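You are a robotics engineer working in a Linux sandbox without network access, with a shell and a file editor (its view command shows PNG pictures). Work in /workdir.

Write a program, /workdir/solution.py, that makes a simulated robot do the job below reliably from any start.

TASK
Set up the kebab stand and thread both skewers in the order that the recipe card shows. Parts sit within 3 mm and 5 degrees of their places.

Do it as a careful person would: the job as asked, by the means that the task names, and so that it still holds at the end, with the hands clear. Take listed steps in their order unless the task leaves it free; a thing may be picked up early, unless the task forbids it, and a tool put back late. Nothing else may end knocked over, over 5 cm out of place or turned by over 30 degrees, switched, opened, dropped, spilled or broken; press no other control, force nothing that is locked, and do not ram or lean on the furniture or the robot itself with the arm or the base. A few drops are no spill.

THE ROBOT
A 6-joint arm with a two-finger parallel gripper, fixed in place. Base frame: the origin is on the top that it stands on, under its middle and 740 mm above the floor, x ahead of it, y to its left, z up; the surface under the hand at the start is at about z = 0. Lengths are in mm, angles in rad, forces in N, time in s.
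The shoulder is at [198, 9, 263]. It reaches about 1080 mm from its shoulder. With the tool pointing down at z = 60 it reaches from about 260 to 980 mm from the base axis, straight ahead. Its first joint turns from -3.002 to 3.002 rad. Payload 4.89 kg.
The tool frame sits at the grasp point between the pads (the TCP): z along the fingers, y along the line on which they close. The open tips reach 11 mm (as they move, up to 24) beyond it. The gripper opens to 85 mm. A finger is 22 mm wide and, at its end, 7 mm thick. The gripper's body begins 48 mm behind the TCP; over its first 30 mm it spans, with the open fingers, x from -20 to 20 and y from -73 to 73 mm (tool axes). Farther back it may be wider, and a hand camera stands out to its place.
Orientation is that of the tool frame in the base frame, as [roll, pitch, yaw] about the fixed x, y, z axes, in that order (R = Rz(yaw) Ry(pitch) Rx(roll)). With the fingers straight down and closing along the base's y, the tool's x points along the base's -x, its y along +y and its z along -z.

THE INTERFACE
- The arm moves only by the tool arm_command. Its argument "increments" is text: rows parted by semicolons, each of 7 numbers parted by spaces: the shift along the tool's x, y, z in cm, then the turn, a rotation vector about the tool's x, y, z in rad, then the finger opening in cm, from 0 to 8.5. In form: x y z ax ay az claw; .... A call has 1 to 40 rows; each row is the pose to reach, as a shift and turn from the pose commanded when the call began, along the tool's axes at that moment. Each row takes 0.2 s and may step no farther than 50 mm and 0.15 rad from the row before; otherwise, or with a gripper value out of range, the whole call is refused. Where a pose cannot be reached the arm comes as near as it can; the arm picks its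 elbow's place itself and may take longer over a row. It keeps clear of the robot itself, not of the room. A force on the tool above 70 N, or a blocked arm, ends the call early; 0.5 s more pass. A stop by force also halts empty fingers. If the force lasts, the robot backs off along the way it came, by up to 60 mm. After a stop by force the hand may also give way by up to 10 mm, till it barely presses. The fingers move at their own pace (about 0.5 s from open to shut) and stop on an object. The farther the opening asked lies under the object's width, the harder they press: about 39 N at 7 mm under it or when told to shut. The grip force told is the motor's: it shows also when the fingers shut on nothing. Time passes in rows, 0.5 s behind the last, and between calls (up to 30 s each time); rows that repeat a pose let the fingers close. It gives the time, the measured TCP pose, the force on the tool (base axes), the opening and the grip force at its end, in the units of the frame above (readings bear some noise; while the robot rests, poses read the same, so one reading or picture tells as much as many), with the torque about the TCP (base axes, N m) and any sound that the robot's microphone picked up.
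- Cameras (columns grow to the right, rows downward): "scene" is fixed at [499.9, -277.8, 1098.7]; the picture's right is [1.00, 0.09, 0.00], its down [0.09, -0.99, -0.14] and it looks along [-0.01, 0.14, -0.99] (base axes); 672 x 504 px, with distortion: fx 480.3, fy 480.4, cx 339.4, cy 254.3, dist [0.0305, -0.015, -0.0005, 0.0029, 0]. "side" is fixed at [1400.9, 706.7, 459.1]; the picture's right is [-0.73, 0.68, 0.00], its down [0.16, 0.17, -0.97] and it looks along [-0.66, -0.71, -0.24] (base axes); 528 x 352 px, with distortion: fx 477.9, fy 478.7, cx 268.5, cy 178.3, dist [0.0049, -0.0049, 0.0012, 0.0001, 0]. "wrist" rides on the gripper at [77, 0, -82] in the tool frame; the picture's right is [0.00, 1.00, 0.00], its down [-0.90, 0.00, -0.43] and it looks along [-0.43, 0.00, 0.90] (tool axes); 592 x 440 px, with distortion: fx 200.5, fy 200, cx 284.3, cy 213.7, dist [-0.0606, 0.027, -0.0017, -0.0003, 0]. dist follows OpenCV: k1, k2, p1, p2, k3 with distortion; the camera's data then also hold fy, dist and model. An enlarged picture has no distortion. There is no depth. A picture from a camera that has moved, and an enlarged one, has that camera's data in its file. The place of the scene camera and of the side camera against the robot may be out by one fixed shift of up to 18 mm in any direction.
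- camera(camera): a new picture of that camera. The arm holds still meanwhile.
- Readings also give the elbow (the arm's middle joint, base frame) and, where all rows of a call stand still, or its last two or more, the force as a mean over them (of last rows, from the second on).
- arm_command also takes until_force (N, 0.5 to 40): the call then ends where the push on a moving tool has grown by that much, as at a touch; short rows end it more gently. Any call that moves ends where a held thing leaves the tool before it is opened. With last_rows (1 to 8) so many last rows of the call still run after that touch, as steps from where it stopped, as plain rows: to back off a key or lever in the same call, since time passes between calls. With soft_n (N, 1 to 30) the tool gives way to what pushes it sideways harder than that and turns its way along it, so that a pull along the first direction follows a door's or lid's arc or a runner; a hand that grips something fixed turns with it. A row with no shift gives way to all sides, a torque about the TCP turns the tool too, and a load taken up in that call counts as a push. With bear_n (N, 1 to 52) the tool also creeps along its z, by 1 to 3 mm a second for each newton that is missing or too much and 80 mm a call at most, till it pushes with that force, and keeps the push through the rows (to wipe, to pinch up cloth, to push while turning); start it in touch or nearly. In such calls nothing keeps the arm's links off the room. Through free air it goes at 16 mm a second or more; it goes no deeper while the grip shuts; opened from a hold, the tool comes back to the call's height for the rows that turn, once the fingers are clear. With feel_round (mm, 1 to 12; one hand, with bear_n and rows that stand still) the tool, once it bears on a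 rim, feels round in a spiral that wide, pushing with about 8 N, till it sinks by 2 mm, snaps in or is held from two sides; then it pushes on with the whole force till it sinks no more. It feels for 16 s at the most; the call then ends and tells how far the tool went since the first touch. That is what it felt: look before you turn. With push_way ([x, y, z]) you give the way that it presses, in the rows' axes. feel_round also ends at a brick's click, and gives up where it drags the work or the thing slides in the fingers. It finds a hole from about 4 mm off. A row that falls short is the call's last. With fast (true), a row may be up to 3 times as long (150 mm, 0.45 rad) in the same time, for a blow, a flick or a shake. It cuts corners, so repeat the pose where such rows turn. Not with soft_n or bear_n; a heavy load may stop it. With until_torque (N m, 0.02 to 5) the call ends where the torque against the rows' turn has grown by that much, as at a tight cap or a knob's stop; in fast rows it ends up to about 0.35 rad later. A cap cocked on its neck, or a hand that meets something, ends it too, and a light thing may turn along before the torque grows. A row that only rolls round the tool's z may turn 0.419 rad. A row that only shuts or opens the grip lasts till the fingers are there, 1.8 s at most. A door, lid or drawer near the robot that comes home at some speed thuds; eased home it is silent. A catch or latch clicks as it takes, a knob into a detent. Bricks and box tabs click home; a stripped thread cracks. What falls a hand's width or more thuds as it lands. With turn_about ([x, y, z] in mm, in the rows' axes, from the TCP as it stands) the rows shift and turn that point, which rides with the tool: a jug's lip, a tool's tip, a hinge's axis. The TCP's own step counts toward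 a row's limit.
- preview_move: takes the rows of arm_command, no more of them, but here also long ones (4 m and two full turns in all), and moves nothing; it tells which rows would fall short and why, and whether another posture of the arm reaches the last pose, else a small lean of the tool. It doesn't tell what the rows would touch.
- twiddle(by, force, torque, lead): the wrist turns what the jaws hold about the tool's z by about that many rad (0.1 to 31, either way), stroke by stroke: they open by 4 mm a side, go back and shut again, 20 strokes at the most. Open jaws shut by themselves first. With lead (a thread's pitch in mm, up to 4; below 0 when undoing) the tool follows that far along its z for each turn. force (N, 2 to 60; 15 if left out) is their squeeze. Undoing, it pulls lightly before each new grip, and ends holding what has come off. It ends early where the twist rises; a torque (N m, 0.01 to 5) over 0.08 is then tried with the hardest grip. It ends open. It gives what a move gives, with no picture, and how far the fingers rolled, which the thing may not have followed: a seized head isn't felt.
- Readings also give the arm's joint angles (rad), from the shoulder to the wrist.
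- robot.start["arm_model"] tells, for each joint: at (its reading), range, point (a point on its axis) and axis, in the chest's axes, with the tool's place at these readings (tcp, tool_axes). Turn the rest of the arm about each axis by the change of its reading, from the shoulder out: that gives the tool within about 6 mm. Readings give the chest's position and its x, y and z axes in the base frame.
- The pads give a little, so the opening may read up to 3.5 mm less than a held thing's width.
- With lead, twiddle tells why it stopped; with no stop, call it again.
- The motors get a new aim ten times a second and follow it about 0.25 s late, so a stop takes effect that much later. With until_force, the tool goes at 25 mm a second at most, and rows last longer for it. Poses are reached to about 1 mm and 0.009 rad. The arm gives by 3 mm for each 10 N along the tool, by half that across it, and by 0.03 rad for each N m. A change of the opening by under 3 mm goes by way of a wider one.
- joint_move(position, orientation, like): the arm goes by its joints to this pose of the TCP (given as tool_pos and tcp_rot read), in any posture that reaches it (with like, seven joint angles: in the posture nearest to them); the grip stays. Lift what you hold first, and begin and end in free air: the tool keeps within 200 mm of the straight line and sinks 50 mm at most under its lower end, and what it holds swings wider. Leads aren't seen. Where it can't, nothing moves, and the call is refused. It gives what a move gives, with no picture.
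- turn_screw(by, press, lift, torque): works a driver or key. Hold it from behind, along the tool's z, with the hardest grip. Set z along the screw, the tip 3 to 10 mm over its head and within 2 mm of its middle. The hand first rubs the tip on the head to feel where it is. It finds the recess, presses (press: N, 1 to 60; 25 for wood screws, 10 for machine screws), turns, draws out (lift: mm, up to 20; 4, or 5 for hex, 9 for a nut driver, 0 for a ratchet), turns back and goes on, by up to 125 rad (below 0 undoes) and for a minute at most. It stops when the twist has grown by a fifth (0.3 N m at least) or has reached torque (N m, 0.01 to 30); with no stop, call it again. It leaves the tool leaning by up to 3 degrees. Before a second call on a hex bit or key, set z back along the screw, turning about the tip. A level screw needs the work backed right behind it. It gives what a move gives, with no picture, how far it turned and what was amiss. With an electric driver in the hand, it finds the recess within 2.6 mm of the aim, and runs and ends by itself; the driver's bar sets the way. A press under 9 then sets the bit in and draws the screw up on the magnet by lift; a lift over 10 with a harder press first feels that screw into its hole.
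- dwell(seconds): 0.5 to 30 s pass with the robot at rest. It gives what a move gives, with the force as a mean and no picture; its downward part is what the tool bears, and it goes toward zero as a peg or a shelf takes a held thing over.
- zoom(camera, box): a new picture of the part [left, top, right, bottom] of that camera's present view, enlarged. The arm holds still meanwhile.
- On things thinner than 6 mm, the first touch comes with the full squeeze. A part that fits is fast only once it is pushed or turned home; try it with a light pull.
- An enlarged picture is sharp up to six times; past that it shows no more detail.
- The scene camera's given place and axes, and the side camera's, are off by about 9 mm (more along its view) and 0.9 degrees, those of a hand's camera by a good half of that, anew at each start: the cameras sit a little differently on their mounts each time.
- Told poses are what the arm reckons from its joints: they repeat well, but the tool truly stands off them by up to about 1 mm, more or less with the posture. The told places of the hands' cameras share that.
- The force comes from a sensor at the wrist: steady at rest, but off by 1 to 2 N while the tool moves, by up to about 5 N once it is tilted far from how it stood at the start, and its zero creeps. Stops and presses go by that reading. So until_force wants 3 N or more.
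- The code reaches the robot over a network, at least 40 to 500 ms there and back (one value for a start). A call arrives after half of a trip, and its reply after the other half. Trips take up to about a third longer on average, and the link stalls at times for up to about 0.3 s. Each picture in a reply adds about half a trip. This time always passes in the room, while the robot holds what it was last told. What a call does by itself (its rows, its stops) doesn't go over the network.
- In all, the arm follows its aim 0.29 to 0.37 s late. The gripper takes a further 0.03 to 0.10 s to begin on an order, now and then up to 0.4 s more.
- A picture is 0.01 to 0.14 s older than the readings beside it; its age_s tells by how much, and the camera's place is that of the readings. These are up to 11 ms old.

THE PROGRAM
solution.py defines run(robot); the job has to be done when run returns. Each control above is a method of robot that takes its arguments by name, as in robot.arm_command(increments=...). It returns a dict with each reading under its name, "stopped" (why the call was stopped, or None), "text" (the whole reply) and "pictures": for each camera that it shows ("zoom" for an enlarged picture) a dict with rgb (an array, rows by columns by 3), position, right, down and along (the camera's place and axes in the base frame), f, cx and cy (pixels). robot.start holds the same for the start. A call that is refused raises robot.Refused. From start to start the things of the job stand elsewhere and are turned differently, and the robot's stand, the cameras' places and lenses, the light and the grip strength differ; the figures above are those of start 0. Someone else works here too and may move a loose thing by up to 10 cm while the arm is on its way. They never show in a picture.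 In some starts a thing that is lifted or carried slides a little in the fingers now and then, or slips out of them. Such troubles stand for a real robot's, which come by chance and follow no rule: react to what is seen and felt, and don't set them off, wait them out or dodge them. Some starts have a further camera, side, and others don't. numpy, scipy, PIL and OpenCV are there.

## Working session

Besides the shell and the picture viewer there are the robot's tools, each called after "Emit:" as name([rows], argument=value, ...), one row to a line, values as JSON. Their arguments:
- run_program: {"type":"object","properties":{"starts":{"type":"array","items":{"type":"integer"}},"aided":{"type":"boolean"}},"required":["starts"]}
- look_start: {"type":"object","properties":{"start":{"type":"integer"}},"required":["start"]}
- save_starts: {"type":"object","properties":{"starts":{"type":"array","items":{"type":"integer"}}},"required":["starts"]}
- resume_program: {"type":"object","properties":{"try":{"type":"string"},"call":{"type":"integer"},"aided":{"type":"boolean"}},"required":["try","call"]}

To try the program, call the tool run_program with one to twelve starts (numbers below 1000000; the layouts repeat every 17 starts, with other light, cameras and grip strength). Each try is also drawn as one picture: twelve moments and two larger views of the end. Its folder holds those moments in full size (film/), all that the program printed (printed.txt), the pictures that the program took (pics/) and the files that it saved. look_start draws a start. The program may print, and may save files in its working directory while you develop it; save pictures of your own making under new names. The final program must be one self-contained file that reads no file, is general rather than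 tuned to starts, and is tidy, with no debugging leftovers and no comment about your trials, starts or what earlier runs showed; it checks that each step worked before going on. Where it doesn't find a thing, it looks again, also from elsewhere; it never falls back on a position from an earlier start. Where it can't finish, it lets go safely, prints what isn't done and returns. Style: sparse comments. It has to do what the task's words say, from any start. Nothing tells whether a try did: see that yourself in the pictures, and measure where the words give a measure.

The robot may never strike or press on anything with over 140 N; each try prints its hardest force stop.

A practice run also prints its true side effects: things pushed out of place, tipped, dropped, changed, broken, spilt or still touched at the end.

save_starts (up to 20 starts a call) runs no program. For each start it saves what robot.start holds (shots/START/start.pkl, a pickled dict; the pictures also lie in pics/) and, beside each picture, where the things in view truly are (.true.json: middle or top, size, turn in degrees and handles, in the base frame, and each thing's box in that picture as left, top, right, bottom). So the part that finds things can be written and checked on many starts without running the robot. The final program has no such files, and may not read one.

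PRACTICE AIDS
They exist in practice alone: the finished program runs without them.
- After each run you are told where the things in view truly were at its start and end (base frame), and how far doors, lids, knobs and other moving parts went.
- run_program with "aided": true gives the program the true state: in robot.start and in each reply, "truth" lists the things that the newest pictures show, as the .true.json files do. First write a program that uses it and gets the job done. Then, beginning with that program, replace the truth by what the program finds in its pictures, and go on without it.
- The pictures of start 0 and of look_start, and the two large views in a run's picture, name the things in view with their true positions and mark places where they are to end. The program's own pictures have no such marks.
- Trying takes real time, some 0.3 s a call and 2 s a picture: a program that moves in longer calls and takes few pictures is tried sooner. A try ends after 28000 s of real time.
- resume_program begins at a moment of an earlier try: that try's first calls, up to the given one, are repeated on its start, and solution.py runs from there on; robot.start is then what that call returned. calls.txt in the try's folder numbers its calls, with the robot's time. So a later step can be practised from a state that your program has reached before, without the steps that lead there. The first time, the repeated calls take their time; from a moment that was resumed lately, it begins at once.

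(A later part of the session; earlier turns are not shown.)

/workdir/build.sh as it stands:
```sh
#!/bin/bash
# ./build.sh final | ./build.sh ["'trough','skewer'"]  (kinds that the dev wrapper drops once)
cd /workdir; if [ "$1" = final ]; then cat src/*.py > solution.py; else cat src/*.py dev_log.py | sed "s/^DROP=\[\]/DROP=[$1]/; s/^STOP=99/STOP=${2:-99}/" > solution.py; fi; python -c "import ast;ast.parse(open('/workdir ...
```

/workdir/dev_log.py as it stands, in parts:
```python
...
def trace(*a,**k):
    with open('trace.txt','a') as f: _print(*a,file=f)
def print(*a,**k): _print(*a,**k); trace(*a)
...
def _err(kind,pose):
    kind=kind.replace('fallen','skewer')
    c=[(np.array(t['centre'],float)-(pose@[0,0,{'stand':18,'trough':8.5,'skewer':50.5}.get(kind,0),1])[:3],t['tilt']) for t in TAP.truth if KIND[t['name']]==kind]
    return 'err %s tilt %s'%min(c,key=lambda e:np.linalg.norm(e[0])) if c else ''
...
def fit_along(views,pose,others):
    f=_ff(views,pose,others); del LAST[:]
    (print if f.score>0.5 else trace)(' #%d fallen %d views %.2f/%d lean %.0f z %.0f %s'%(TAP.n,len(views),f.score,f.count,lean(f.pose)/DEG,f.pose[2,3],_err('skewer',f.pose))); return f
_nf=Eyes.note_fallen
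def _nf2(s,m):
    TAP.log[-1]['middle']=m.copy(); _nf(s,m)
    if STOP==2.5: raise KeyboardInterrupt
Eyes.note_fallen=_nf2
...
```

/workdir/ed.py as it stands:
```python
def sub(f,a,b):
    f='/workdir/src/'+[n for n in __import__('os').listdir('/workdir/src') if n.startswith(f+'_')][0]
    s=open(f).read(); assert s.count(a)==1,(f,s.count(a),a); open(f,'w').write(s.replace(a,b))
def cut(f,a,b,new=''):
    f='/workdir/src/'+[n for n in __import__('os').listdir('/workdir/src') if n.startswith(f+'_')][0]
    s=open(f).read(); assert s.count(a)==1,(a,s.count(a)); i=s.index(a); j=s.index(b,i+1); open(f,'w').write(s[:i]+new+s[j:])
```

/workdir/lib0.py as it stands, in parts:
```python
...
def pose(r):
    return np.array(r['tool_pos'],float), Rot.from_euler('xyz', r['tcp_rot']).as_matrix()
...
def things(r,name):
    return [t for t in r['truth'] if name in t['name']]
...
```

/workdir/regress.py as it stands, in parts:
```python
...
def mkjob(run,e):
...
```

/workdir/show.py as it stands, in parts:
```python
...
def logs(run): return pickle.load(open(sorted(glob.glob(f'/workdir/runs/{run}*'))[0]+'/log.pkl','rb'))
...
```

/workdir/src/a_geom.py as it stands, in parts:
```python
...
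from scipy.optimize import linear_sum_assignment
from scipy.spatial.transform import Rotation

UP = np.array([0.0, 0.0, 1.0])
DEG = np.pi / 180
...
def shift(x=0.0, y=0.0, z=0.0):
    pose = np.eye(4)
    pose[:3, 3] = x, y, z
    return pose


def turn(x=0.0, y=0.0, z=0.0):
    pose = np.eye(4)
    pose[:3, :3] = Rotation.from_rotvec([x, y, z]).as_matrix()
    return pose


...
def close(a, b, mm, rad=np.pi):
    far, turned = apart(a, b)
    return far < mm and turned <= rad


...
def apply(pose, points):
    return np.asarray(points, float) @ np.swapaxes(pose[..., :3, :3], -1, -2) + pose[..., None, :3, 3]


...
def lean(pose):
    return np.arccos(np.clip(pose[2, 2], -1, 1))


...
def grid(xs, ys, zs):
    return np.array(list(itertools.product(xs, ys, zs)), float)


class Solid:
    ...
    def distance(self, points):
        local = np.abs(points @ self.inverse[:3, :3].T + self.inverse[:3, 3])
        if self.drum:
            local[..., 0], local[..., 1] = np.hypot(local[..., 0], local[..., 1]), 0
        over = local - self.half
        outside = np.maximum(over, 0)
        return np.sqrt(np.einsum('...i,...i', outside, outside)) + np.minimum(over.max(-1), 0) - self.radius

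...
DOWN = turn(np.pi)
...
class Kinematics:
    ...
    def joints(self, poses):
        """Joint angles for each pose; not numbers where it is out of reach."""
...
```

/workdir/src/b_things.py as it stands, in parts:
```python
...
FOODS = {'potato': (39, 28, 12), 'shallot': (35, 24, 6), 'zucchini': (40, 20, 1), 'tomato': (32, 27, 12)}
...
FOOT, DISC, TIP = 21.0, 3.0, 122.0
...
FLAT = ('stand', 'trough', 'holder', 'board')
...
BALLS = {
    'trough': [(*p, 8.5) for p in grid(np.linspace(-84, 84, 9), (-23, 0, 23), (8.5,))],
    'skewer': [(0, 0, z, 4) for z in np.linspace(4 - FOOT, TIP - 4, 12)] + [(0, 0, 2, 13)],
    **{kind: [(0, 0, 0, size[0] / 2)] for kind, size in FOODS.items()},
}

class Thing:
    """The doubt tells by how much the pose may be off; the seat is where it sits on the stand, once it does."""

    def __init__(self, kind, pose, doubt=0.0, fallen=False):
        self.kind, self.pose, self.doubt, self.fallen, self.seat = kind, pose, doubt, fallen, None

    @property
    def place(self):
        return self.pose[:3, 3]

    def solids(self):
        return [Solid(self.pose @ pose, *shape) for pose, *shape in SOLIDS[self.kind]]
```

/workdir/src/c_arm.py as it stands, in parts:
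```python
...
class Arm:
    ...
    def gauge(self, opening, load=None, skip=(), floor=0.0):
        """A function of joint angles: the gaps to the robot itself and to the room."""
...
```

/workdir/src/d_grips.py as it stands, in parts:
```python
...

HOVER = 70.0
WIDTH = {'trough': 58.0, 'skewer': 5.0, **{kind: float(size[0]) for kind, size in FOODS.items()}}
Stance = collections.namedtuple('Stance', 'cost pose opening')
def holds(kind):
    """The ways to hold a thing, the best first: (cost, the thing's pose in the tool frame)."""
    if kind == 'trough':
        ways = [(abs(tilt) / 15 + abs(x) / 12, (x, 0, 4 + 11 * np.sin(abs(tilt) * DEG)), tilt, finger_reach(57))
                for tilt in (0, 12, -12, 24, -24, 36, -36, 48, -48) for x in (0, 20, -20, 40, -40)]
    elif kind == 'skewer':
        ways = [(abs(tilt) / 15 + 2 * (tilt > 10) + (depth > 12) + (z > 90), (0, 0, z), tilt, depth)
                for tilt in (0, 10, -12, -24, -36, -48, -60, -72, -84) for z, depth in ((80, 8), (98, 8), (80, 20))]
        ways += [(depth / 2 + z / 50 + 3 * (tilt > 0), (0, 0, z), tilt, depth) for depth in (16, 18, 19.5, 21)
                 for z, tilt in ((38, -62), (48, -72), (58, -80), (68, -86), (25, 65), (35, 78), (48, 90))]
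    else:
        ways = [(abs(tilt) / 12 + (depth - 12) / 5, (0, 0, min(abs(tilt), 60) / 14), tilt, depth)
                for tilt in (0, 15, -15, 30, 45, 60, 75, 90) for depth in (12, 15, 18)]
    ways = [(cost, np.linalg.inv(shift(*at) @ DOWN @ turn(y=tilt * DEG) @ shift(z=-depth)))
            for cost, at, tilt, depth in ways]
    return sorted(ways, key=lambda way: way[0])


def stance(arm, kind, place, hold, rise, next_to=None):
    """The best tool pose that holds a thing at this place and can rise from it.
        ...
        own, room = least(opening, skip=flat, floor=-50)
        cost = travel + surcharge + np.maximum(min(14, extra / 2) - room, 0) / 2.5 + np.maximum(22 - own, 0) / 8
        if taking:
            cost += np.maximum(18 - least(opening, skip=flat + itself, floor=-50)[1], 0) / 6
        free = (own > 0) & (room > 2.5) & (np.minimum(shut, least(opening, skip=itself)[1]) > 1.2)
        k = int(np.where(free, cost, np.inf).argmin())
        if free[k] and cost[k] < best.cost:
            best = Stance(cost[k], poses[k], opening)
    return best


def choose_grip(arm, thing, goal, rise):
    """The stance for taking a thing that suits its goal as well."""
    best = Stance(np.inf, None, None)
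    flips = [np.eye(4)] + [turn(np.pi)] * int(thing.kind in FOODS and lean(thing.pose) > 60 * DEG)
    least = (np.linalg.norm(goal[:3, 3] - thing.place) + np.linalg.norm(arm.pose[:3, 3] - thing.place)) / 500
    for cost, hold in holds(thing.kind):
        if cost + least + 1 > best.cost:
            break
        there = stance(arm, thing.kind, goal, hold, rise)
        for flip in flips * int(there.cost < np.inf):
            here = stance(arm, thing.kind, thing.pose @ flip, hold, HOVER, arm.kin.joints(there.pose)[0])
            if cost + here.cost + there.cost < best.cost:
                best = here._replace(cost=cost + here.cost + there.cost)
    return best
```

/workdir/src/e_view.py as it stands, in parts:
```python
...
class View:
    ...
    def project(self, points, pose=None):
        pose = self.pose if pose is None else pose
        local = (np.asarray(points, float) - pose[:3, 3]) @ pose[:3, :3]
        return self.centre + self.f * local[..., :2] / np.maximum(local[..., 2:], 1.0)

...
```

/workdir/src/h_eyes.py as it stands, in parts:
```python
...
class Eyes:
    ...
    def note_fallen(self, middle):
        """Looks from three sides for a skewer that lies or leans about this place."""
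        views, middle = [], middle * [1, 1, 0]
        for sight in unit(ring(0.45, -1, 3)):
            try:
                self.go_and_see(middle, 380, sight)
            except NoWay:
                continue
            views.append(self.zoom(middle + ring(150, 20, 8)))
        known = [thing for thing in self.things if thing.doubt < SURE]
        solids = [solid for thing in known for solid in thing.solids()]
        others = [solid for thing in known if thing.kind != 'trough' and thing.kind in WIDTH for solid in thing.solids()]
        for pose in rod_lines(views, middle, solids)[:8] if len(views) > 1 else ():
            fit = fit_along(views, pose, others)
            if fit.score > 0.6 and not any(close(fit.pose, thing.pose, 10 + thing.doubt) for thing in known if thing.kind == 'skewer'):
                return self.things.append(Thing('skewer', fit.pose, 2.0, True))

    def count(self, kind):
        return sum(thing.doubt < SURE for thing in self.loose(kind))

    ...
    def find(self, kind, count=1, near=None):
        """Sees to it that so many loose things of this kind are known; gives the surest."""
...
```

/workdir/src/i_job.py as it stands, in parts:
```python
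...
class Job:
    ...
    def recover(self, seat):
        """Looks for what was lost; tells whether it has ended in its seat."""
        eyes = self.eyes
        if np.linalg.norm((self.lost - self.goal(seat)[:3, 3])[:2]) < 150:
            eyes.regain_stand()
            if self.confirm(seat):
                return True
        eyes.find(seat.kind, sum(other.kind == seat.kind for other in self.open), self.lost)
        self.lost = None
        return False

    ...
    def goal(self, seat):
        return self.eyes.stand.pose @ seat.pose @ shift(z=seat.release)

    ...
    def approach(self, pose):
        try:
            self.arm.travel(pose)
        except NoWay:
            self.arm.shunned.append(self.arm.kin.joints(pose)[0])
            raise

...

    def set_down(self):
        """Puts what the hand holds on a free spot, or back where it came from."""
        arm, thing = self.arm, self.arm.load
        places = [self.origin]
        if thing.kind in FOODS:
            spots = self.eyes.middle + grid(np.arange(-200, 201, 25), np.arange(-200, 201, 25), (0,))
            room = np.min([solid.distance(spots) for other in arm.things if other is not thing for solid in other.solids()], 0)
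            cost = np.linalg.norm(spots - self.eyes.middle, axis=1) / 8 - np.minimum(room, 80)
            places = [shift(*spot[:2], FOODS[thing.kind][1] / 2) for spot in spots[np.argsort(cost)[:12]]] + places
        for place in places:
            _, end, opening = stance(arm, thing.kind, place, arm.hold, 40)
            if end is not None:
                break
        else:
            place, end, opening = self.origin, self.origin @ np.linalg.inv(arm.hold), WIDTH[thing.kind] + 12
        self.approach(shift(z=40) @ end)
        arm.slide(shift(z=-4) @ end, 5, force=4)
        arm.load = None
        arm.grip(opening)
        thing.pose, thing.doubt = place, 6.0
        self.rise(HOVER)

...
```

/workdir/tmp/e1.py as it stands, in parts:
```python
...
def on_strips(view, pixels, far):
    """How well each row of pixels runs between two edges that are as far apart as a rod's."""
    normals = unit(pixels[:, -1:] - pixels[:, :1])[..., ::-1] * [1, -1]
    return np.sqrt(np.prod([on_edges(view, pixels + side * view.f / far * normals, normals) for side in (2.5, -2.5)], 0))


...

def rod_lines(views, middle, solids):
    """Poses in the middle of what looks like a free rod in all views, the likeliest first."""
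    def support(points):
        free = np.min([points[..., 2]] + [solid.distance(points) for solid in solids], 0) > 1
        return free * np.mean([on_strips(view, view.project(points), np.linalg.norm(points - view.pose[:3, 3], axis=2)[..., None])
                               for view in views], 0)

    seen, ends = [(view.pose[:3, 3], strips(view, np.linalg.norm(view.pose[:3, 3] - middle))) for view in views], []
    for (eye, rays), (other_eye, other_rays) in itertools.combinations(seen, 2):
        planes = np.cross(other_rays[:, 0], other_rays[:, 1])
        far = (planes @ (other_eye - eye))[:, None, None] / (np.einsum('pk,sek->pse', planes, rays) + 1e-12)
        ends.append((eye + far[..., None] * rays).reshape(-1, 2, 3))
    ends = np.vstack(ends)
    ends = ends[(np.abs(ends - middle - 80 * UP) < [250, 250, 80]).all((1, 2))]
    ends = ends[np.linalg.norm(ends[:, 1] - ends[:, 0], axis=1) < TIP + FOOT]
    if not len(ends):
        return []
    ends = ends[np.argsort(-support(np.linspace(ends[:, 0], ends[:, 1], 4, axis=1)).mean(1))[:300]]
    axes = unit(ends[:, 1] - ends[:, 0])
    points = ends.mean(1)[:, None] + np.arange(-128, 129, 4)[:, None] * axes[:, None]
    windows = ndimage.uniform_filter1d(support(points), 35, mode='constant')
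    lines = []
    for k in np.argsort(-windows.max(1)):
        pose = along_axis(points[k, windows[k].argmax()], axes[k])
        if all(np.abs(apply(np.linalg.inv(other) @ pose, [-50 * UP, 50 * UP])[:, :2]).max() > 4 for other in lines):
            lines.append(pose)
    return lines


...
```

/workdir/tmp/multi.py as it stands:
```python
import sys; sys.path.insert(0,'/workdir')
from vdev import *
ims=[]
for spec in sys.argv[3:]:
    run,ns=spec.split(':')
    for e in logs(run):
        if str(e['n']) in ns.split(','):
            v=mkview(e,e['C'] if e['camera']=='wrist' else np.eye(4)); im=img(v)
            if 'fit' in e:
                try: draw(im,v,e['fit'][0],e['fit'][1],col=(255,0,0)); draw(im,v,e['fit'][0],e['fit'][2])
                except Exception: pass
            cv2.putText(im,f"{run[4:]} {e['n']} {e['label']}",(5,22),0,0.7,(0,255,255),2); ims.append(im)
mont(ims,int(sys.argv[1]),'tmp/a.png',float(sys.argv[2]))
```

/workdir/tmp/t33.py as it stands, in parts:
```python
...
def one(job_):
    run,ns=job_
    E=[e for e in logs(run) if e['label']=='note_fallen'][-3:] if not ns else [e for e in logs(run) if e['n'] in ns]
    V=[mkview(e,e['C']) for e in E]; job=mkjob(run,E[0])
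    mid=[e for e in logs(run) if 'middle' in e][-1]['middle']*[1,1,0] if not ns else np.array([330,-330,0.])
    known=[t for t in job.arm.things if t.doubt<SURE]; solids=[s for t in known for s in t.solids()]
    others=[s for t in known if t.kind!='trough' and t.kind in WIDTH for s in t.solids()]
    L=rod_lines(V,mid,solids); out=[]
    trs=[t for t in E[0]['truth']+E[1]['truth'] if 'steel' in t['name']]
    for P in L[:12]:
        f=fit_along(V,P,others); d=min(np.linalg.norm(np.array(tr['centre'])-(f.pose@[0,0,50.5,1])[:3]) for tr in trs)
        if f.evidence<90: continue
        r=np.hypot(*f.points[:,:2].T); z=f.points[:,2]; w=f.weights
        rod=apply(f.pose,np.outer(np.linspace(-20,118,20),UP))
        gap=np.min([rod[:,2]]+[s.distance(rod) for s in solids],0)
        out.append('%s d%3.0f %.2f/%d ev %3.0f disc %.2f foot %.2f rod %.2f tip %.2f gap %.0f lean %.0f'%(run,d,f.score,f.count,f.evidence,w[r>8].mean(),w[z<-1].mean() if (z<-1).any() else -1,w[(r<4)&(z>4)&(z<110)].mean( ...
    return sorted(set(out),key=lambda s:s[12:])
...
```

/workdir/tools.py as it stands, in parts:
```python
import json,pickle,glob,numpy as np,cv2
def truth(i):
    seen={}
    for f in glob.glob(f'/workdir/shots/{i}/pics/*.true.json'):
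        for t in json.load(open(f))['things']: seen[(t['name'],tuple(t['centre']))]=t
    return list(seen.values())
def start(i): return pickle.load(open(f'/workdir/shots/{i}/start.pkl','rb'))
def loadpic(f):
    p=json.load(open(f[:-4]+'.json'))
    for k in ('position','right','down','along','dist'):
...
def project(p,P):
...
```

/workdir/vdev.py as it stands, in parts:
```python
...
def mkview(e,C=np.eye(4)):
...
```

```bash
cd /workdir && python - <<'E'
from ed import *
sub('gs',"""        free = np.min([points[..., 2]] + [solid.distance(points) for solid in solids], 0) > 1
        return free * np.mean([on_strips(view, view.project(points), np.linalg.norm(points - view.pose[:3, 3], axis=2)[..., None])
                               for view in views], 0)
""","""        shown = [on_strips(view, view.project(points), np.linalg.norm(points - view.pose[:3, 3], axis=2, keepdims=True))
                 for view in views]
        return np.mean(shown, 0) * np.clip(room_at(points, solids) / 5, 0, 1)
""")
sub('gs',"""def rod_lines(""","""def room_at(points, solids):
    return np.min([points[..., 2]] + [solid.distance(points) for solid in solids], 0)


def rod_lines(""")
cut('h',"        for pose in rod_lines(","    def count(","""        fits = [fit_along(views, pose, others) for pose in rod_lines(views, middle, solids)[:8]] if len(views) > 1 else []
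        for fit in sorted(fits, key=lambda fit: -fit.evidence):
            free = np.median(room_at(apply(fit.pose, np.outer(np.arange(0, TIP, 8), UP)), solids)) > 5
            listed = any(thing.kind == 'skewer' and close(fit.pose, thing.pose, 10 + thing.doubt) for thing in known)
            if fit.evidence > 110 and free and not listed:
                return self.things.append(Thing('skewer', fit.pose, 2.0, True))

""")
sub('i',"""        eyes.find(seat.kind, sum(""","""        if seat.kind == 'skewer':
            eyes.note_fallen(self.lost)
        eyes.find(seat.kind, sum(""")
s=open('dev_log.py').read()
s=s.replace("(print if f.score>0.5 else trace)(' #%d fallen","trace(' #%d fallen")
s=s.replace("TAP.log[-1]['middle']=m.copy(); _nf(s,m)\n","TAP.log[-1]['middle']=m.copy(); n=len(s.things); _nf(s,m); t=s.things[-1]\n    print(' #%d note_fallen'%TAP.n,'lean %.0f z %.0f %s'%(lean(t.pose)/DEG,t.place[2],_err('skewer',t.pose)) if len(s.things)>n else 'nothing')\n")
open('dev_log.py','w').write(s)
s=open('tmp/t33.py').read().replace("gap.min()","np.median(gap)"); open('tmp/t33.py','w').write(s)
E
python tmp/t33.py; ./build.sh "'skewer'" 3
```

```text
025_start1 d  2 0.72/324 ev 170 disc 0.85 foot -1.00 rod 0.70 tip 0.77 gap 65 lean 0
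025_start1 d 70 0.45/385 ev  97 disc 0.47 foot 0.72 rod 0.72 tip 0.40 gap 4 lean 89
025_start3 d  2 0.60/396 ev 158 disc 0.62 foot 0.64 rod 0.74 tip 0.81 gap 9 lean 96
026_start11 d  1 0.71/396 ev 202 disc 0.71 foot 0.59 rod 0.83 tip 0.82 gap 9 lean 96
026_start12 d  2 0.66/386 ev 177 disc 0.51 foot 0.75 rod 0.83 tip 0.73 gap 9 lean 96
026_start2 d  1 0.57/396 ev 145 disc 0.68 foot 0.66 rod 0.58 tip 0.67 gap 7 lean 97
026_start2 d176 0.46/371 ev  98 disc 0.57 foot 0.43 rod 0.68 tip 0.65 gap 7 lean 89
026_start4 d  2 0.66/396 ev 181 disc 0.64 foot 0.75 rod 0.71 tip 0.77 gap 9 lean 96
026_start4 d 71 0.47/353 ev  94 disc 0.48 foot 0.72 rod 0.59 tip 0.69 gap 5 lean 87
026_start4 d 79 0.52/278 ev  90 disc 0.54 foot 0.73 rod 0.68 tip 0.58 gap 12 lean 90
026_start46 d  1 0.68/396 ev 189 disc 0.55 foot 0.81 rod 0.79 tip 0.82 gap 9 lean 95
026_start5 d  1 0.72/396 ev 205 disc 0.75 foot 0.70 rod 0.77 tip 0.83 gap 9 lean 95
026_start6 d  2 0.75/396 ev 218 disc 0.75 foot 0.70 rod 0.83 tip 0.81 gap 9 lean 95
026_start7 d  2 0.65/396 ev 180 disc 0.67 foot 0.74 rod 0.71 tip 0.82 gap 10 lean 95
026_start9 d  2 0.59/396 ev 155 disc 0.66 foot 0.78 rod 0.57 tip 0.71 gap 8 lean 96
024_start3 d  2 0.55/347 ev 120 disc 0.65 foot 0.43 rod 0.66 tip 0.71 gap 16 lean 91
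024_start3 d  2 0.59/396 ev 154 disc 0.70 foot 0.45 rod 0.74 tip 0.76 gap 17 lean 92
1681 solution.py
```

```bash
cd /workdir && cat > tmp/t34.py <<'E'
import sys; sys.path.insert(0,'/workdir')
from regress import *
def one(job_):
    run,ns=job_
    E=[e for e in logs(run) if e['label']=='note_fallen'][-3:] if not ns else [e for e in logs(run) if e['n'] in ns]
    V=[mkview(e,e['C']) for e in E]; job=mkjob(run,E[0]); it=iter(V)
    mid=[e for e in logs(run) if 'middle' in e][-1]['middle']*[1,1,0] if not ns else np.array([330,-330,0.])
    job.eyes.go_and_see=lambda *a:None; job.eyes.zoom=lambda *a:next(it); job.eyes.note_fallen(mid); t=job.arm.things[-1]
    if not t.fallen: return run+' none'
    used=[u.seat[0,3] for u in job.arm.things if u.kind=='skewer' and u.seat is not None]
    seat=[s for s in job.open if s.kind=='skewer' and s.pose[0,3] not in used][0]; t0=time.time()
    c,P,o=choose_grip(job.arm,t,job.goal(seat),seat.rise)
    if P is None: return run+' NO GRIP'
    h=np.linalg.inv(t.pose)@P
    return '%s cost %.1f open %.0f tool lean %.0f  tool in skewer %s zaxis %s xaxis %s %.1fs'%(run,c,o,180-lean(P)/DEG,h[:3,3],h[2,2].round(2),h[2,0].round(2),time.time()-t0)
if __name__=='__main__':
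    runs=[(r.split('/')[-2],None) for p in ('025','026') for r in sorted(glob.glob(f'/workdir/runs/{p}*/log.pkl'))]+[('024_start3',(238,240,242))]
    with Pool(2) as p: print('\n'.join(p.map(one,runs)))
E
python tmp/t34.py
```

```text
025_start1 cost 3.2 open 29 tool lean 0  tool in skewer [ 0.  0. 88.] zaxis -1.0 xaxis -0.0 1.0s
025_start3 cost 26.8 open 13 tool lean 12  tool in skewer [-20.68   3.65  48.  ] zaxis -0.0 xaxis 1.0 17.4s
026_start11 NO GRIP
026_start12 cost 17.5 open 19 tool lean 34  tool in skewer [-18.54   0.    47.86] zaxis -0.47 xaxis -0.88 21.4s
026_start15 none
026_start2 NO GRIP
026_start4 cost 17.6 open 29 tool lean 34  tool in skewer [-18.54   0.    47.86] zaxis -0.47 xaxis -0.88 14.7s
026_start46 cost 19.2 open 19 tool lean 9  tool in skewer [-20.95   0.    69.46] zaxis -0.07 xaxis -1.0 16.5s
026_start5 cost 21.3 open 19 tool lean 23  tool in skewer [-19.97   0.    54.49] zaxis -0.31 xaxis -0.95 16.7s
026_start6 cost 15.7 open 29 tool lean 33  tool in skewer [-18.54   0.    47.86] zaxis -0.47 xaxis -0.88 15.4s
026_start7 cost 16.9 open 29 tool lean 15  tool in skewer [-19.2   -0.    61.39] zaxis -0.17 xaxis -0.98 17.4s
026_start9 cost 19.4 open 29 tool lean 31  tool in skewer [-19.03   0.    33.87] zaxis -0.42 xaxis 0.91 14.3s
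024_start3 cost 11.2 open 29 tool lean 7  tool in skewer [-7.96  0.   80.84] zaxis -0.1 xaxis -0.99 10.1s
```

```bash
cd /workdir && cat > tmp/t35.py <<'E'
import sys; sys.path.insert(0,'/workdir')
from regress import *
def one(run):
    E=[e for e in logs(run) if e['label']=='note_fallen'][-3:]
    V=[mkview(e,e['C']) for e in E]; job=mkjob(run,E[0]); it=iter(V); arm=job.arm
    mid=[e for e in logs(run) if 'middle' in e][-1]['middle']*[1,1,0]
    job.eyes.go_and_see=lambda *a:None; job.eyes.zoom=lambda *a:next(it); job.eyes.note_fallen(mid); t=job.arm.things[-1]
    seat=job.open[1]; out=[run+str(t.place)+str(t.pose[:3,2])]
    for cost,hold in holds('skewer'):
        h=np.linalg.inv(hold)
        if abs(h[2,2])>0.5: continue
        there=stance(arm,'skewer',job.goal(seat),hold,seat.rise)
        poses=np.array([t.pose@turn(z=s*DEG) for s in range(0,360,10)])@h; k=poses[:,2,2].argmin(); q=arm.kin.joints(poses[k]); q2=arm.kin.joints(shift(z=70)@poses[k])
        out.append('cost %.1f h %s zz %.2f xz %.0f there %.1f own %.0f %.0f room %.1f shut %.1f'%(cost,h[:3,3],h[2,2],h[2,0],there.cost,arm.gauge(13)(q)[0][0],arm.gauge(13)(q2)[0][0],arm.gauge(13,skip=[u for u in arm.things if u.kind in FLAT],floor=-50)(q)[1][0],arm.gauge(5,skip=[t])(q)[1][0]))
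    return '\n'.join(out[:1]+[o for o in out[1:] if ' -19' in o or '-2' in o.split('h [')[1][:4] or '-19' in o.split('h [')[1][:4] or '-8' in o.split('h [')[1][:3] or '-7' in o.split('h [')[1][:3]])
if __name__=='__main__':
    with Pool(2) as p: print('\n'.join(p.map(one,['026_start11','026_start2'])))
E
python tmp/t35.py
```

```text
026_start11[  29.17 -436.99   14.12][-0.69 -0.71 -0.1 ]
cost 13.4 h [-19.07   0.    39.05] zz -0.21 xz 1 there 2.6 own -57 -31 room 3.5 shut 2.6
cost 13.7 h [-19.5   0.   48. ] zz -0.00 xz 1 there 3.6 own -50 -17 room 3.6 shut 3.3
cost 14.0 h [-19.03   0.    33.87] zz -0.42 xz 1 there 1.5 own -56 -55 room 3.5 shut 3.1
cost 14.2 h [-20.54   0.    39.37] zz -0.21 xz 1 there 2.6 own -57 -30 room 3.6 shut 4.0
cost 14.5 h [-21.   0.  48.] zz -0.00 xz 1 there 3.6 own -50 -17 room 3.8 shut 4.8
026_start2[ 297.56 -207.29   12.98][-0.22  0.97 -0.11]
cost 13.4 h [-19.07   0.    39.05] zz -0.21 xz 1 there 1.9 own -100 -100 room 3.5 shut 0.9
cost 13.7 h [-19.5   0.   48. ] zz -0.00 xz 1 there 2.1 own -100 -100 room -1.9 shut 0.9
cost 14.0 h [-19.03   0.    33.87] zz -0.42 xz 1 there 1.8 own -100 -100 room 3.5 shut 1.5
cost 14.2 h [-20.54   0.    39.37] zz -0.21 xz 1 there 1.9 own -100 -100 room 3.6 shut 2.3
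cost 14.5 h [-21.   0.  48.] zz -0.00 xz 1 there 2.1 own -100 -100 room -0.9 shut 1.6
```

```bash
cd /workdir && cat > tmp/t35.py <<'E'
import sys; sys.path.insert(0,'/workdir')
from regress import *
def one(run):
    E=[e for e in logs(run) if e['label']=='note_fallen'][-3:]
    V=[mkview(e,e['C']) for e in E]; job=mkjob(run,E[0]); it=iter(V); arm=job.arm
    mid=[e for e in logs(run) if 'middle' in e][-1]['middle']*[1,1,0]
    job.eyes.go_and_see=lambda *a:None; job.eyes.zoom=lambda *a:next(it); job.eyes.note_fallen(mid); t=job.arm.things[-1]
    seat=job.open[1]; out=[run+str(t.place)+str(t.pose[:3,2])]
    for z,tilt,depth in itertools.product((16,22,30,45,65),(-140,-125,-110,-90,-75,-60,-45,35,45,55,65,78,90,110,125,140),(20,22)):
        h=shift(0,0,z)@DOWN@turn(y=tilt*DEG)@shift(z=-depth); hold=np.linalg.inv(h)
        here=stance(arm,'skewer',t.pose,hold,HOVER,arm.q)
        if here.pose is None: continue
        there=stance(arm,'skewer',job.goal(seat),hold,seat.rise)
        out.append('z %d tilt %d depth %d here %.1f there %.1f lean %.0f'%(z,tilt,depth,here.cost,there.cost,180-lean(here.pose)/DEG))
    return '\n'.join(out)
if __name__=='__main__':
    with Pool(2) as p: print('\n'.join(p.map(one,['026_start11','026_start2'])))
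E
python tmp/t35.py
```

```text
026_start11[  29.17 -436.99   14.12][-0.69 -0.71 -0.1 ]
z 22 tilt -125 depth 22 here 8.5 there inf lean 31
z 22 tilt -110 depth 22 here 6.3 there inf lean 24
z 22 tilt -90 depth 22 here 8.4 there inf lean 30
z 22 tilt 90 depth 22 here 8.1 there inf lean 30
z 22 tilt 110 depth 22 here 6.1 there inf lean 24
z 22 tilt 125 depth 22 here 8.4 there inf lean 31
z 30 tilt -125 depth 22 here 10.3 there inf lean 31
z 30 tilt -110 depth 22 here 9.0 there inf lean 24
z 30 tilt 110 depth 22 here 8.8 there inf lean 24
z 30 tilt 125 depth 22 here 10.2 there inf lean 31
026_start2[ 297.56 -207.29   12.98][-0.22  0.97 -0.11]
z 16 tilt -110 depth 20 here 6.2 there inf lean 13
z 16 tilt -110 depth 22 here 6.1 there inf lean 13
z 16 tilt -90 depth 20 here 7.4 there inf lean 12
z 16 tilt -90 depth 22 here 7.5 there inf lean 12
z 16 tilt 90 depth 20 here 7.3 there inf lean 12
z 16 tilt 90 depth 22 here 7.4 there inf lean 12
z 16 tilt 110 depth 20 here 5.9 there inf lean 17
z 16 tilt 110 depth 22 here 5.6 there inf lean 17
z 22 tilt -110 depth 20 here 4.4 there inf lean 13
z 22 tilt -110 depth 22 here 4.5 there inf lean 13
z 22 tilt -90 depth 20 here 5.4 there inf lean 12
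z 22 tilt -90 depth 22 here 5.2 there inf lean 12
z 22 tilt 90 depth 20 here 5.4 there inf lean 12
z 22 tilt 90 depth 22 here 5.1 there inf lean 12
z 22 tilt 110 depth 20 here 4.2 there inf lean 13
z 22 tilt 110 depth 22 here 3.9 there inf lean 17
z 22 tilt 125 depth 20 here 5.4 there inf lean 28
z 22 tilt 125 depth 22 here 5.4 there inf lean 28
z 30 tilt -110 depth 20 here 5.2 there inf lean 13
z 30 tilt -110 depth 22 here 5.1 there inf lean 13
z 30 tilt -90 depth 22 here 9.7 there inf lean 21
z 30 tilt 90 depth 22 here 9.7 there inf lean 21
z 30 tilt 110 depth 20 here 5.0 there inf lean 13
z 30 tilt 110 depth 22 here 4.5 there inf lean 17
z 30 tilt 125 depth 22 here 4.8 there inf lean 28
z 45 tilt -110 depth 22 here 10.0 there inf lean 13
z 45 tilt 110 depth 22 here 9.7 there inf lean 13
```

```bash
cd /workdir && python - <<'E'
from ed import *
sub('d',"""for depth in (16, 18, 19.5, 21)
                 for z, tilt in ((38, -62), (48, -72), (58, -80), (68, -86), (25, 65), (35, 78), (48, 90))]""",
"""for depth in (17, 19.5, 21, 22)
                 for z, tilt in ((38, -62), (48, -72), (58, -80), (68, -86), (25, 65), (35, 78), (48, 90),
                                 (22, -90), (22, 90), (22, -110), (22, 110), (22, -125), (22, 125))]""")
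cut('d',"def choose_grip(","    return best\n" ,'''def choose_grip(arm, thing, goal, rise):
    """The stance for taking a thing that suits its goal as well, or else one that merely gets it."""
    best = Stance(np.inf, None, None)
    flips = [np.eye(4)] + [turn(np.pi)] * int(thing.kind in FOODS and lean(thing.pose) > 60 * DEG)
    least = (np.linalg.norm(goal[:3, 3] - thing.place) + np.linalg.norm(arm.pose[:3, 3] - thing.place)) / 500
    for suiting, (cost, hold) in itertools.product((True, False), holds(thing.kind)):
        if cost + least + 1 + REGRIP * (not suiting) > best.cost:
            continue
        there = stance(arm, thing.kind, goal, hold, rise) if suiting else Stance(REGRIP, arm.pose, None)
        for flip in flips * int(there.cost < np.inf):
            here = stance(arm, thing.kind, thing.pose @ flip, hold, HOVER, arm.kin.joints(there.pose)[0])
            if cost + here.cost + there.cost < best.cost:
                best = here._replace(cost=cost + here.cost + there.cost)
''')
sub('d',"HOVER = 70.0","HOVER, REGRIP = 70.0, 25.0")
sub('a',"from scipy.spatial.transform","from scipy.spatial import Delaunay\nfrom scipy.spatial.transform")
sub('b',"""

class Thing:""","""LYING = {'trough': np.eye(4), 'skewer': shift(-50, 0, 13) @ turn(y=95.5 * DEG),
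         **{kind: shift(z=size[1] / 2) for kind, size in FOODS.items()}}


class Thing:""")
cut('i',"    def set_down(self):","        self.approach(shift(z=40) @ end)",'''    def free_places(self, thing):
        """Roomy places where the thing could lie on the table, amid the other things."""
        others, middle = [other for other in self.arm.things if other is not thing], self.eyes.middle
        spots = middle + grid(np.arange(-250, 251, 25), np.arange(-250, 251, 25), (0,))
        spots = spots[Delaunay([other.place[:2] for other in others] + [(0, 0)]).find_simplex(spots[:, :2]) >= 0]
        places = np.array([shift(*spot) @ turn(z=heading * DEG) @ LYING[thing.kind] for spot in spots
                           for heading in range(0, 1 if thing.kind in FOODS else 360, 45)]).reshape(-1, 4, 4)
        points = apply(places, np.array(BALLS[thing.kind])[:, :3])
        room = np.min([solid.distance(points).min(1) for other in others for solid in other.solids()], 0)
        cost = np.linalg.norm(places[:, :3, 3] - middle, axis=1) / 8 - np.minimum(room, 70)
        return [places[k] for k in np.argsort(cost)[:40] if room[k] > 25]

    def set_down(self):
        """Puts what the hand holds on a free spot, or back where it came from."""
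        arm, thing = self.arm, self.arm.load
        for place in self.free_places(thing) * (thing.kind != 'skewer' or thing.fallen) + [self.origin]:
            _, end, opening = stance(arm, thing.kind, place, arm.hold, 40)
            if end is not None:
                break
        else:
            place, end, opening = self.origin, self.origin @ np.linalg.inv(arm.hold), WIDTH[thing.kind] + 12
''')
E
tail -22 src/d_grips.py; python tmp/t34.py; ./build.sh "'skewer'" 3
```

```text
            cost += np.maximum(18 - least(opening, skip=flat + itself, floor=-50)[1], 0) / 6
        free = (own > 0) & (room > 2.5) & (np.minimum(shut, least(opening, skip=itself)[1]) > 1.2)
        k = int(np.where(free, cost, np.inf).argmin())
        if free[k] and cost[k] < best.cost:
            best = Stance(cost[k], poses[k], opening)
    return best


def choose_grip(arm, thing, goal, rise):
    """The stance for taking a thing that suits its goal as well, or else one that merely gets it."""
    best = Stance(np.inf, None, None)
    flips = [np.eye(4)] + [turn(np.pi)] * int(thing.kind in FOODS and lean(thing.pose) > 60 * DEG)
    least = (np.linalg.norm(goal[:3, 3] - thing.place) + np.linalg.norm(arm.pose[:3, 3] - thing.place)) / 500
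    for suiting, (cost, hold) in itertools.product((True, False), holds(thing.kind)):
        if cost + least + 1 + REGRIP * (not suiting) > best.cost:
            continue
        there = stance(arm, thing.kind, goal, hold, rise) if suiting else Stance(REGRIP, arm.pose, None)
        for flip in flips * int(there.cost < np.inf):
            here = stance(arm, thing.kind, thing.pose @ flip, hold, HOVER, arm.kin.joints(there.pose)[0])
            if cost + here.cost + there.cost < best.cost:
                best = here._replace(cost=cost + here.cost + there.cost)
    return best
025_start1 cost 3.2 open 29 tool lean 0  tool in skewer [ 0.  0. 88.] zaxis -1.0 xaxis -0.0 0.7s
025_start3 cost 22.4 open 29 tool lean 21  tool in skewer [-21.19   3.74  39.57] zaxis -0.21 xaxis 0.98 15.0s
026_start11 cost 42.7 open 19 tool lean 24  tool in skewer [-19.43   7.07  14.48] zaxis 0.34 xaxis -0.94 36.6s
026_start12 cost 17.5 open 19 tool lean 34  tool in skewer [-18.54   0.    47.86] zaxis -0.47 xaxis -0.88 16.4s
026_start15 none
026_start2 cost 39.6 open 19 tool lean 13  tool in skewer [-18.32   0.    15.33] zaxis 0.34 xaxis -0.94 31.2s
026_start4 cost 17.6 open 29 tool lean 34  tool in skewer [-18.54   0.    47.86] zaxis -0.47 xaxis -0.88 17.6s
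026_start46 cost 19.2 open 19 tool lean 9  tool in skewer [-20.95   0.    69.46] zaxis -0.07 xaxis -1.0 19.4s
026_start5 cost 19.5 open 19 tool lean 33  tool in skewer [-19.42   0.    48.33] zaxis -0.47 xaxis -0.88 19.1s
026_start6 cost 15.7 open 29 tool lean 33  tool in skewer [-18.54   0.    47.86] zaxis -0.47 xaxis -0.88 16.7s
026_start7 cost 16.9 open 29 tool lean 15  tool in skewer [-19.2   -0.    61.39] zaxis -0.17 xaxis -0.98 19.5s
026_start9 cost 16.5 open 29 tool lean 34  tool in skewer [-19.42   0.    48.33] zaxis -0.47 xaxis -0.88 15.4s
024_start3 cost 11.2 open 29 tool lean 7  tool in skewer [-7.96  0.   80.84] zaxis -0.1 xaxis -0.99 8.6s
1691 solution.py
```

Emit:
run_program(starts=[2,11], aided=true)

```text
start 2: the program ran to its end; ended at 264 s after 125 calls; force stops 0; side effects: none; picture: runs/027_start2/film.png
truly, at the start (base frame, mm): iron kebab stand middle [473.0, -275.0, 18.0], turned 1.0 degrees; drip trough middle [244.0, -347.0, 9.0], turned 105.0 degrees; steel skewer middle [180.0, -118.0, 77.0], turned -154.0 degrees; baby potato middle [583.0, -381.0, 14.0], turned 89.0 degrees; shallot chunk middle [647.0, -387.0, 22.0], turned -27.0 degrees; zucchini round middle [737.0, -462.0, 10.0], turned -157.0 degrees; cherry tomato middle [867.0, -257.0, 14.0], turned 13.0 degrees; steel skewer middle [215.0, -190.0, 77.0], turned -154.0 degrees; baby potato middle [388.0, -398.0, 14.0], turned -120.0 degrees; shallot chunk middle [574.0, -142.0, 12.0], turned -140.0 degrees; zucchini round middle [315.0, -131.0, 10.0], turned 26.0 degrees; cherry tomato middle [408.0, -126.0, 14.0], turned 178.0 degrees; kebab recipe card middle [475.0, -566.0, 133.0], turned 177.0 degrees; white prep board middle [720.0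, -290.0, 5.0], turned -180.0 degrees
truly, at the end (base frame, mm): iron kebab stand middle [473.0, -275.0, 18.0], turned 1.0 degrees; drip trough middle [474.0, -275.0, 21.0], turned -179.0 degrees; steel skewer middle [523.0, -275.0, 87.0], turned -82.0 degrees; baby potato middle [583.0, -381.0, 14.0], turned 89.0 degrees; shallot chunk middle [647.0, -387.0, 22.0], turned -27.0 degrees; zucchini round middle [737.0, -462.0, 10.0], turned -157.0 degrees; cherry tomato middle [867.0, -257.0, 14.0], turned 13.0 degrees; steel skewer middle [423.0, -276.0, 87.0], turned -96.0 degrees; baby potato middle [388.0, -398.0, 14.0], turned -120.0 degrees; shallot chunk middle [574.0, -142.0, 12.0], turned -140.0 degrees; zucchini round middle [315.0, -131.0, 10.0], turned 26.0 degrees; cherry tomato middle [408.0, -126.0, 14.0], turned 178.0 degrees; white prep board middle [720.0, -290.0, 5.0], turned -180.0 degrees; kebab recipe card middle [475.0, -566.0, 133.0], turned 177.0 degrees; skewer holder middle [198.0, -154.0, 13.0], turned -154.0 degrees
   dev drop skewer row 2 of 18 at [ 236.1 -203.4  166.6]
 #66 inspect_load skewer FAIL 0.36/60 moved [-8.2 -6.6 -9.7] lean 5 err [-14.  -10.9 -17.9] tilt 25 grip 4.8 40.4N
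skewer: it does not show in the fingers
 #69 inspect_load skewer FAIL 0.34/66 moved [-0.8 -2.3  0.1] lean 1 err [-19.9 -14.5 -27.4] tilt 25 grip 4.8 41.3N
skewer: it does not show in the fingers
 #72 inspect_load skewer FAIL 0.41/60 moved [-0.6 -2.3  0.5] lean 2 err [-18.5 -13.3 -27.2] tilt 25 grip 4.8 40.6N
skewer: it does not show in the fingers
 #80 inspect skewer FAIL 0.21/108 moved [-9.8  3.1  0.1] lean 0 err [-26.4  69.6   0.4] tilt 0 
 #86 note_fallen lean 96 z 15 err [-0.7  0.4 -1.1] tilt 95
skewer: it is not where it was
 #89 inspect skewer ok 0.65/128 moved [-0.2 -0.1 -0.1] lean 96 err [-0.3  0.5 -0.9] tilt 95 
 #92 inspect skewer ok 0.64/109 moved [ 0.6 -0.6 -0.2] lean 96 err [-0.8  1.2 -0.8] tilt 95 
 #96 inspect_load skewer ok 0.65/88 moved [-0.8  0.1 -1.2] lean 95 err [ 0.   0.5 -0.2] tilt 95 grip 4.4 41.1N
dev stop
Not done: potato, potato, shallot, shallot, zucchini, zucchini, tomato, tomato
real 335 calls 125

start 11: the program ran to its end; ended at 852 s after 232 calls; force stops 0; side effects: none; picture: runs/027_start11/film.png
truly, at the start (base frame, mm): iron kebab stand middle [198.0, -496.0, 18.0], turned 71.0 degrees; drip trough middle [91.0, -392.0, 9.0], turned -140.0 degrees; steel skewer middle [-11.0, -290.0, 77.0], turned 98.0 degrees; baby potato middle [389.0, -846.0, 14.0], turned -139.0 degrees; shallot chunk middle [296.0, -700.0, 22.0], turned -85.0 degrees; zucchini round middle [267.0, -875.0, 18.0], turned 113.0 degrees; cherry tomato middle [304.0, -563.0, 15.0], turned -71.0 degrees; steel skewer middle [-90.0, -300.0, 77.0], turned 98.0 degrees; baby potato middle [42.0, -579.0, 14.0], turned -40.0 degrees; shallot chunk middle [478.0, -489.0, 12.0], turned -87.0 degrees; zucchini round middle [193.0,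 -754.0, 20.0], turned 15.0 degrees; cherry tomato middle [98.0, -678.0, 14.0], turned 121.0 degrees; skewer holder middle [-50.0, -295.0, 13.0], turned 98.0 degrees; kebab recipe card middle [-54.0, -755.0, 133.0], turned 135.0 degrees; white prep board middle [293.0, -716.0, 5.0], turned 136.0 degrees
truly, at the end (base frame, mm): iron kebab stand middle [198.0, -496.0, 18.0], turned 71.0 degrees; drip trough middle [199.0, -497.0, 21.0], turned -109.0 degrees; steel skewer middle [12.0, -479.0, 8.0], turned -99.0 degrees; baby potato middle [389.0, -846.0, 14.0], turned -139.0 degrees; shallot chunk middle [296.0, -700.0, 22.0], turned -85.0 degrees; zucchini round middle [267.0, -875.0, 18.0], turned 113.0 degrees; cherry tomato middle [304.0, -563.0, 15.0], turned -71.0 degrees; steel skewer middle [-90.0, -300.0, 77.0], turned 98.0 degrees; baby potato middle [42.0, -579.0, 14.0], turned -40.0 degrees; shallot chunk middle [478.0, -489.0, 12.0], turned -87.0 degrees; zucchini round middle [193.0, -754.0, 20.0], turned 15.0 degrees; cherry tomato middle [98.0, -678.0, 14.0], turned 121.0 degrees; skewer holder middle [-50.0, -295.0, 13.0], turned 98.0 degrees; kebab recipe card middle [-54.0, -755.0, 133.0], turned 135.0 degrees; white prep board middle [293.0, -716.0, 5.0], turned 136.0 degrees
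 -58. ] tilt 95 grip 0.0 21.9N
skewer: no room to set it in this grip
 #132 sits skewer FAIL 0.19/101 moved [ 1.7 -1.9  0.4] lean 1 err [-174.3   68.9  -78.8] tilt 95 
 #138 note_fallen lean 95 z 14 err [ 1.1 -0.8 -1.4] tilt 95
 #141 inspect skewer ok 0.53/132 moved [ 0.6  0.4 -0.2] lean 95 err [ 0.5 -1.2 -1.2] tilt 95 
 #144 inspect skewer ok 0.59/132 moved [ 0.3  0.2 -0.3] lean 95 err [ 0.2 -1.2 -0.9] tilt 95 
 #148 inspect_load skewer ok 0.65/86 moved [ 2.9 -0.1 -0.6] lean 96 err [ 1.2 -0.4  0. ] tilt 95 grip 4.3 23.6N
skewer: no room to set it in this grip
 #156 inspect skewer ok 0.51/132 moved [0.3 0.3 0.1] lean 95 err [ 1.3 -0.2 -0.2] tilt 95 
 #159 inspect skewer ok 0.56/132 moved [0.2 0.2 0.3] lean 96 err [ 1.1 -0.2 -0.6] tilt 95 
 #163 inspect_load skewer ok 0.66/86 moved [ 3.6  0.2 -0.5] lean 96 err [ 1.5 -1.   0.5] tilt 95 grip 4.3 23.9N
skewer: no room to set it in this grip
 #171 inspect skewer ok 0.53/132 moved [0.1 0.1 0.1] lean 95 err [ 1.5 -1.1 -0.3] tilt 95 
 #174 inspect skewer ok 0.56/132 moved [0.6 0.  0.2] lean 95 err [ 0.8 -0.9 -0.5] tilt 95 
 #178 inspect_load skewer ok 0.67/86 moved [ 3.   0.2 -0.1] lean 96 err [ 0.8 -1.   0. ] tilt 95 grip 4.3 23.9N
skewer: no room to set it in this grip
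 #187 inspect skewer ok 0.52/132 moved [-0.1  0.1  0.1] lean 96 err [ 1.6 -1.3 -0.2] tilt 95 
 #190 inspect skewer ok 0.54/132 moved [ 0.6 -0.2  0.4] lean 96 err [ 1.  -1.  -0.6] tilt 95 
 #194 inspect_load skewer ok 0.65/83 moved [ 2.6  0.2 -0.6] lean 96 err [ 1.5 -1.   0.2] tilt 95 grip 4.3 24.3N
skewer: no room to set it in this grip
 #203 inspect skewer ok 0.53/132 moved [-0.6  0.5  0.1] lean 96 err [ 1.2 -0.9 -0.2] tilt 95 
 #206 inspect skewer ok 0.54/132 moved [ 0.5 -0.3  0.4] lean 95 err [ 0.6 -0.4 -0.6] tilt 95 
 #210 inspect_load skewer ok 0.66/89 moved [ 3.5  0.1 -0.3] lean 96 err [ 1.2 -1.2  0.7] tilt 95 grip 4.9 23.6N
skewer: no room to set it in this grip
 #219 inspect skewer ok 0.50/132 moved [-0.8  0.1  0.1] lean 95 err [ 1.3 -0.9 -0.2] tilt 95 
 #222 inspect skewer ok 0.55/132 moved [ 0.7 -0.1  0.2] lean 96 err [ 0.6 -0.6 -0.4] tilt 95 
 #226 inspect_load skewer FAIL 0.22/70 moved [ 0.6 -0.6 -0.3] lean 96 err [  4.5  -2.3 -50.2] tilt 95 grip 0.0 21.1N
   #227 stop: stopped in row 1: the held thing left the tool; the commanded pose is  0.0 21.1 [0.5, 0.9, -0.9]
skewer: it slipped from the fingers
gave up on the skewer
Not done: skewer, skewer, potato, potato, shallot, shallot, zucchini, zucchini, tomato, tomato
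real 1327 calls 232
```

```bash
cd /workdir && head -24 runs/027_start11/printed.txt | cut -c1-170; python tmp/multi.py 3 0.8 027_start2:66,72,96 027_start11:144,148,226
```

```text
   dev drop skewer row 5 of 13 at [  56.  -413.6  160.6]
skewer: it slipped from the fingers
 #72 note_fallen lean 95 z 14 err [ 0.6  0.1 -1.5] tilt 95
 #76 inspect skewer ok 0.61/132 moved [ 0.1  1.  -0.3] lean 95 err [ 0.5 -0.9 -1.2] tilt 95 
 #81 inspect skewer ok 0.60/132 moved [ 0.3  0.1 -0.4] lean 95 err [ 0.1 -0.8 -0.8] tilt 95 
 #86 inspect_load skewer ok 0.61/81 moved [ 2.2  0.7 -0.1] lean 96 err [ 1.  -0.6  0.6] tilt 95 grip 4.3 23.7N
skewer: no room to set it in this grip
 #95 inspect skewer ok 0.54/132 moved [0.1 1.5 0.1] lean 96 err [ 1.4 -1.4 -0.2] tilt 95 
 #98 inspect skewer ok 0.57/132 moved [ 0.6 -0.1  0.3] lean 96 err [ 0.9 -1.3 -0.5] tilt 95 
 #102 inspect_load skewer ok 0.64/89 moved [ 4.2 -0.1 -0.3] lean 96 err [ 0.9 -0.8  0.7] tilt 96 grip 4.9 23.7N
skewer: no room to set it in this grip
 #111 inspect skewer ok 0.52/132 moved [ 0.2 -1.1  0.1] lean 96 err [ 1.2 -1.3 -0.3] tilt 95 
 #114 inspect skewer ok 0.57/132 moved [ 0.4 -0.3  0.2] lean 96 err [ 0.9 -0.9 -0.5] tilt 95 
 #118 inspect_load skewer ok 0.46/28 moved [-10.9  -0.1   5.2] lean 93 err [ 11.8   1.2 -58. ] tilt 95 grip 0.0 21.9N
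skewer: no room to set it in this grip
 #132 sits skewer FAIL 0.19/101 moved [ 1.7 -1.9  0.4] lean 1 err [-174.3   68.9  -78.8] tilt 95 
 #138 note_fallen lean 95 z 14 err [ 1.1 -0.8 -1.4] tilt 95
 #141 inspect skewer ok 0.53/132 moved [ 0.6  0.4 -0.2] lean 95 err [ 0.5 -1.2 -1.2] tilt 95 
 #144 inspect skewer ok 0.59/132 moved [ 0.3  0.2 -0.3] lean 95 err [ 0.2 -1.2 -0.9] tilt 95 
 #148 inspect_load skewer ok 0.65/86 moved [ 2.9 -0.1 -0.6] lean 96 err [ 1.2 -0.4  0. ] tilt 95 grip 4.3 23.6N
skewer: no room to set it in this grip
 #156 inspect skewer ok 0.51/132 moved [0.3 0.3 0.1] lean 95 err [ 1.3 -0.2 -0.2] tilt 95 
 #159 inspect skewer ok 0.56/132 moved [0.2 0.2 0.3] lean 96 err [ 1.1 -0.2 -0.6] tilt 95 
 #163 inspect_load skewer ok 0.66/86 moved [ 3.6  0.2 -0.5] lean 96 err [ 1.5 -1.   0.5] tilt 95 grip 4.3 23.9N
```

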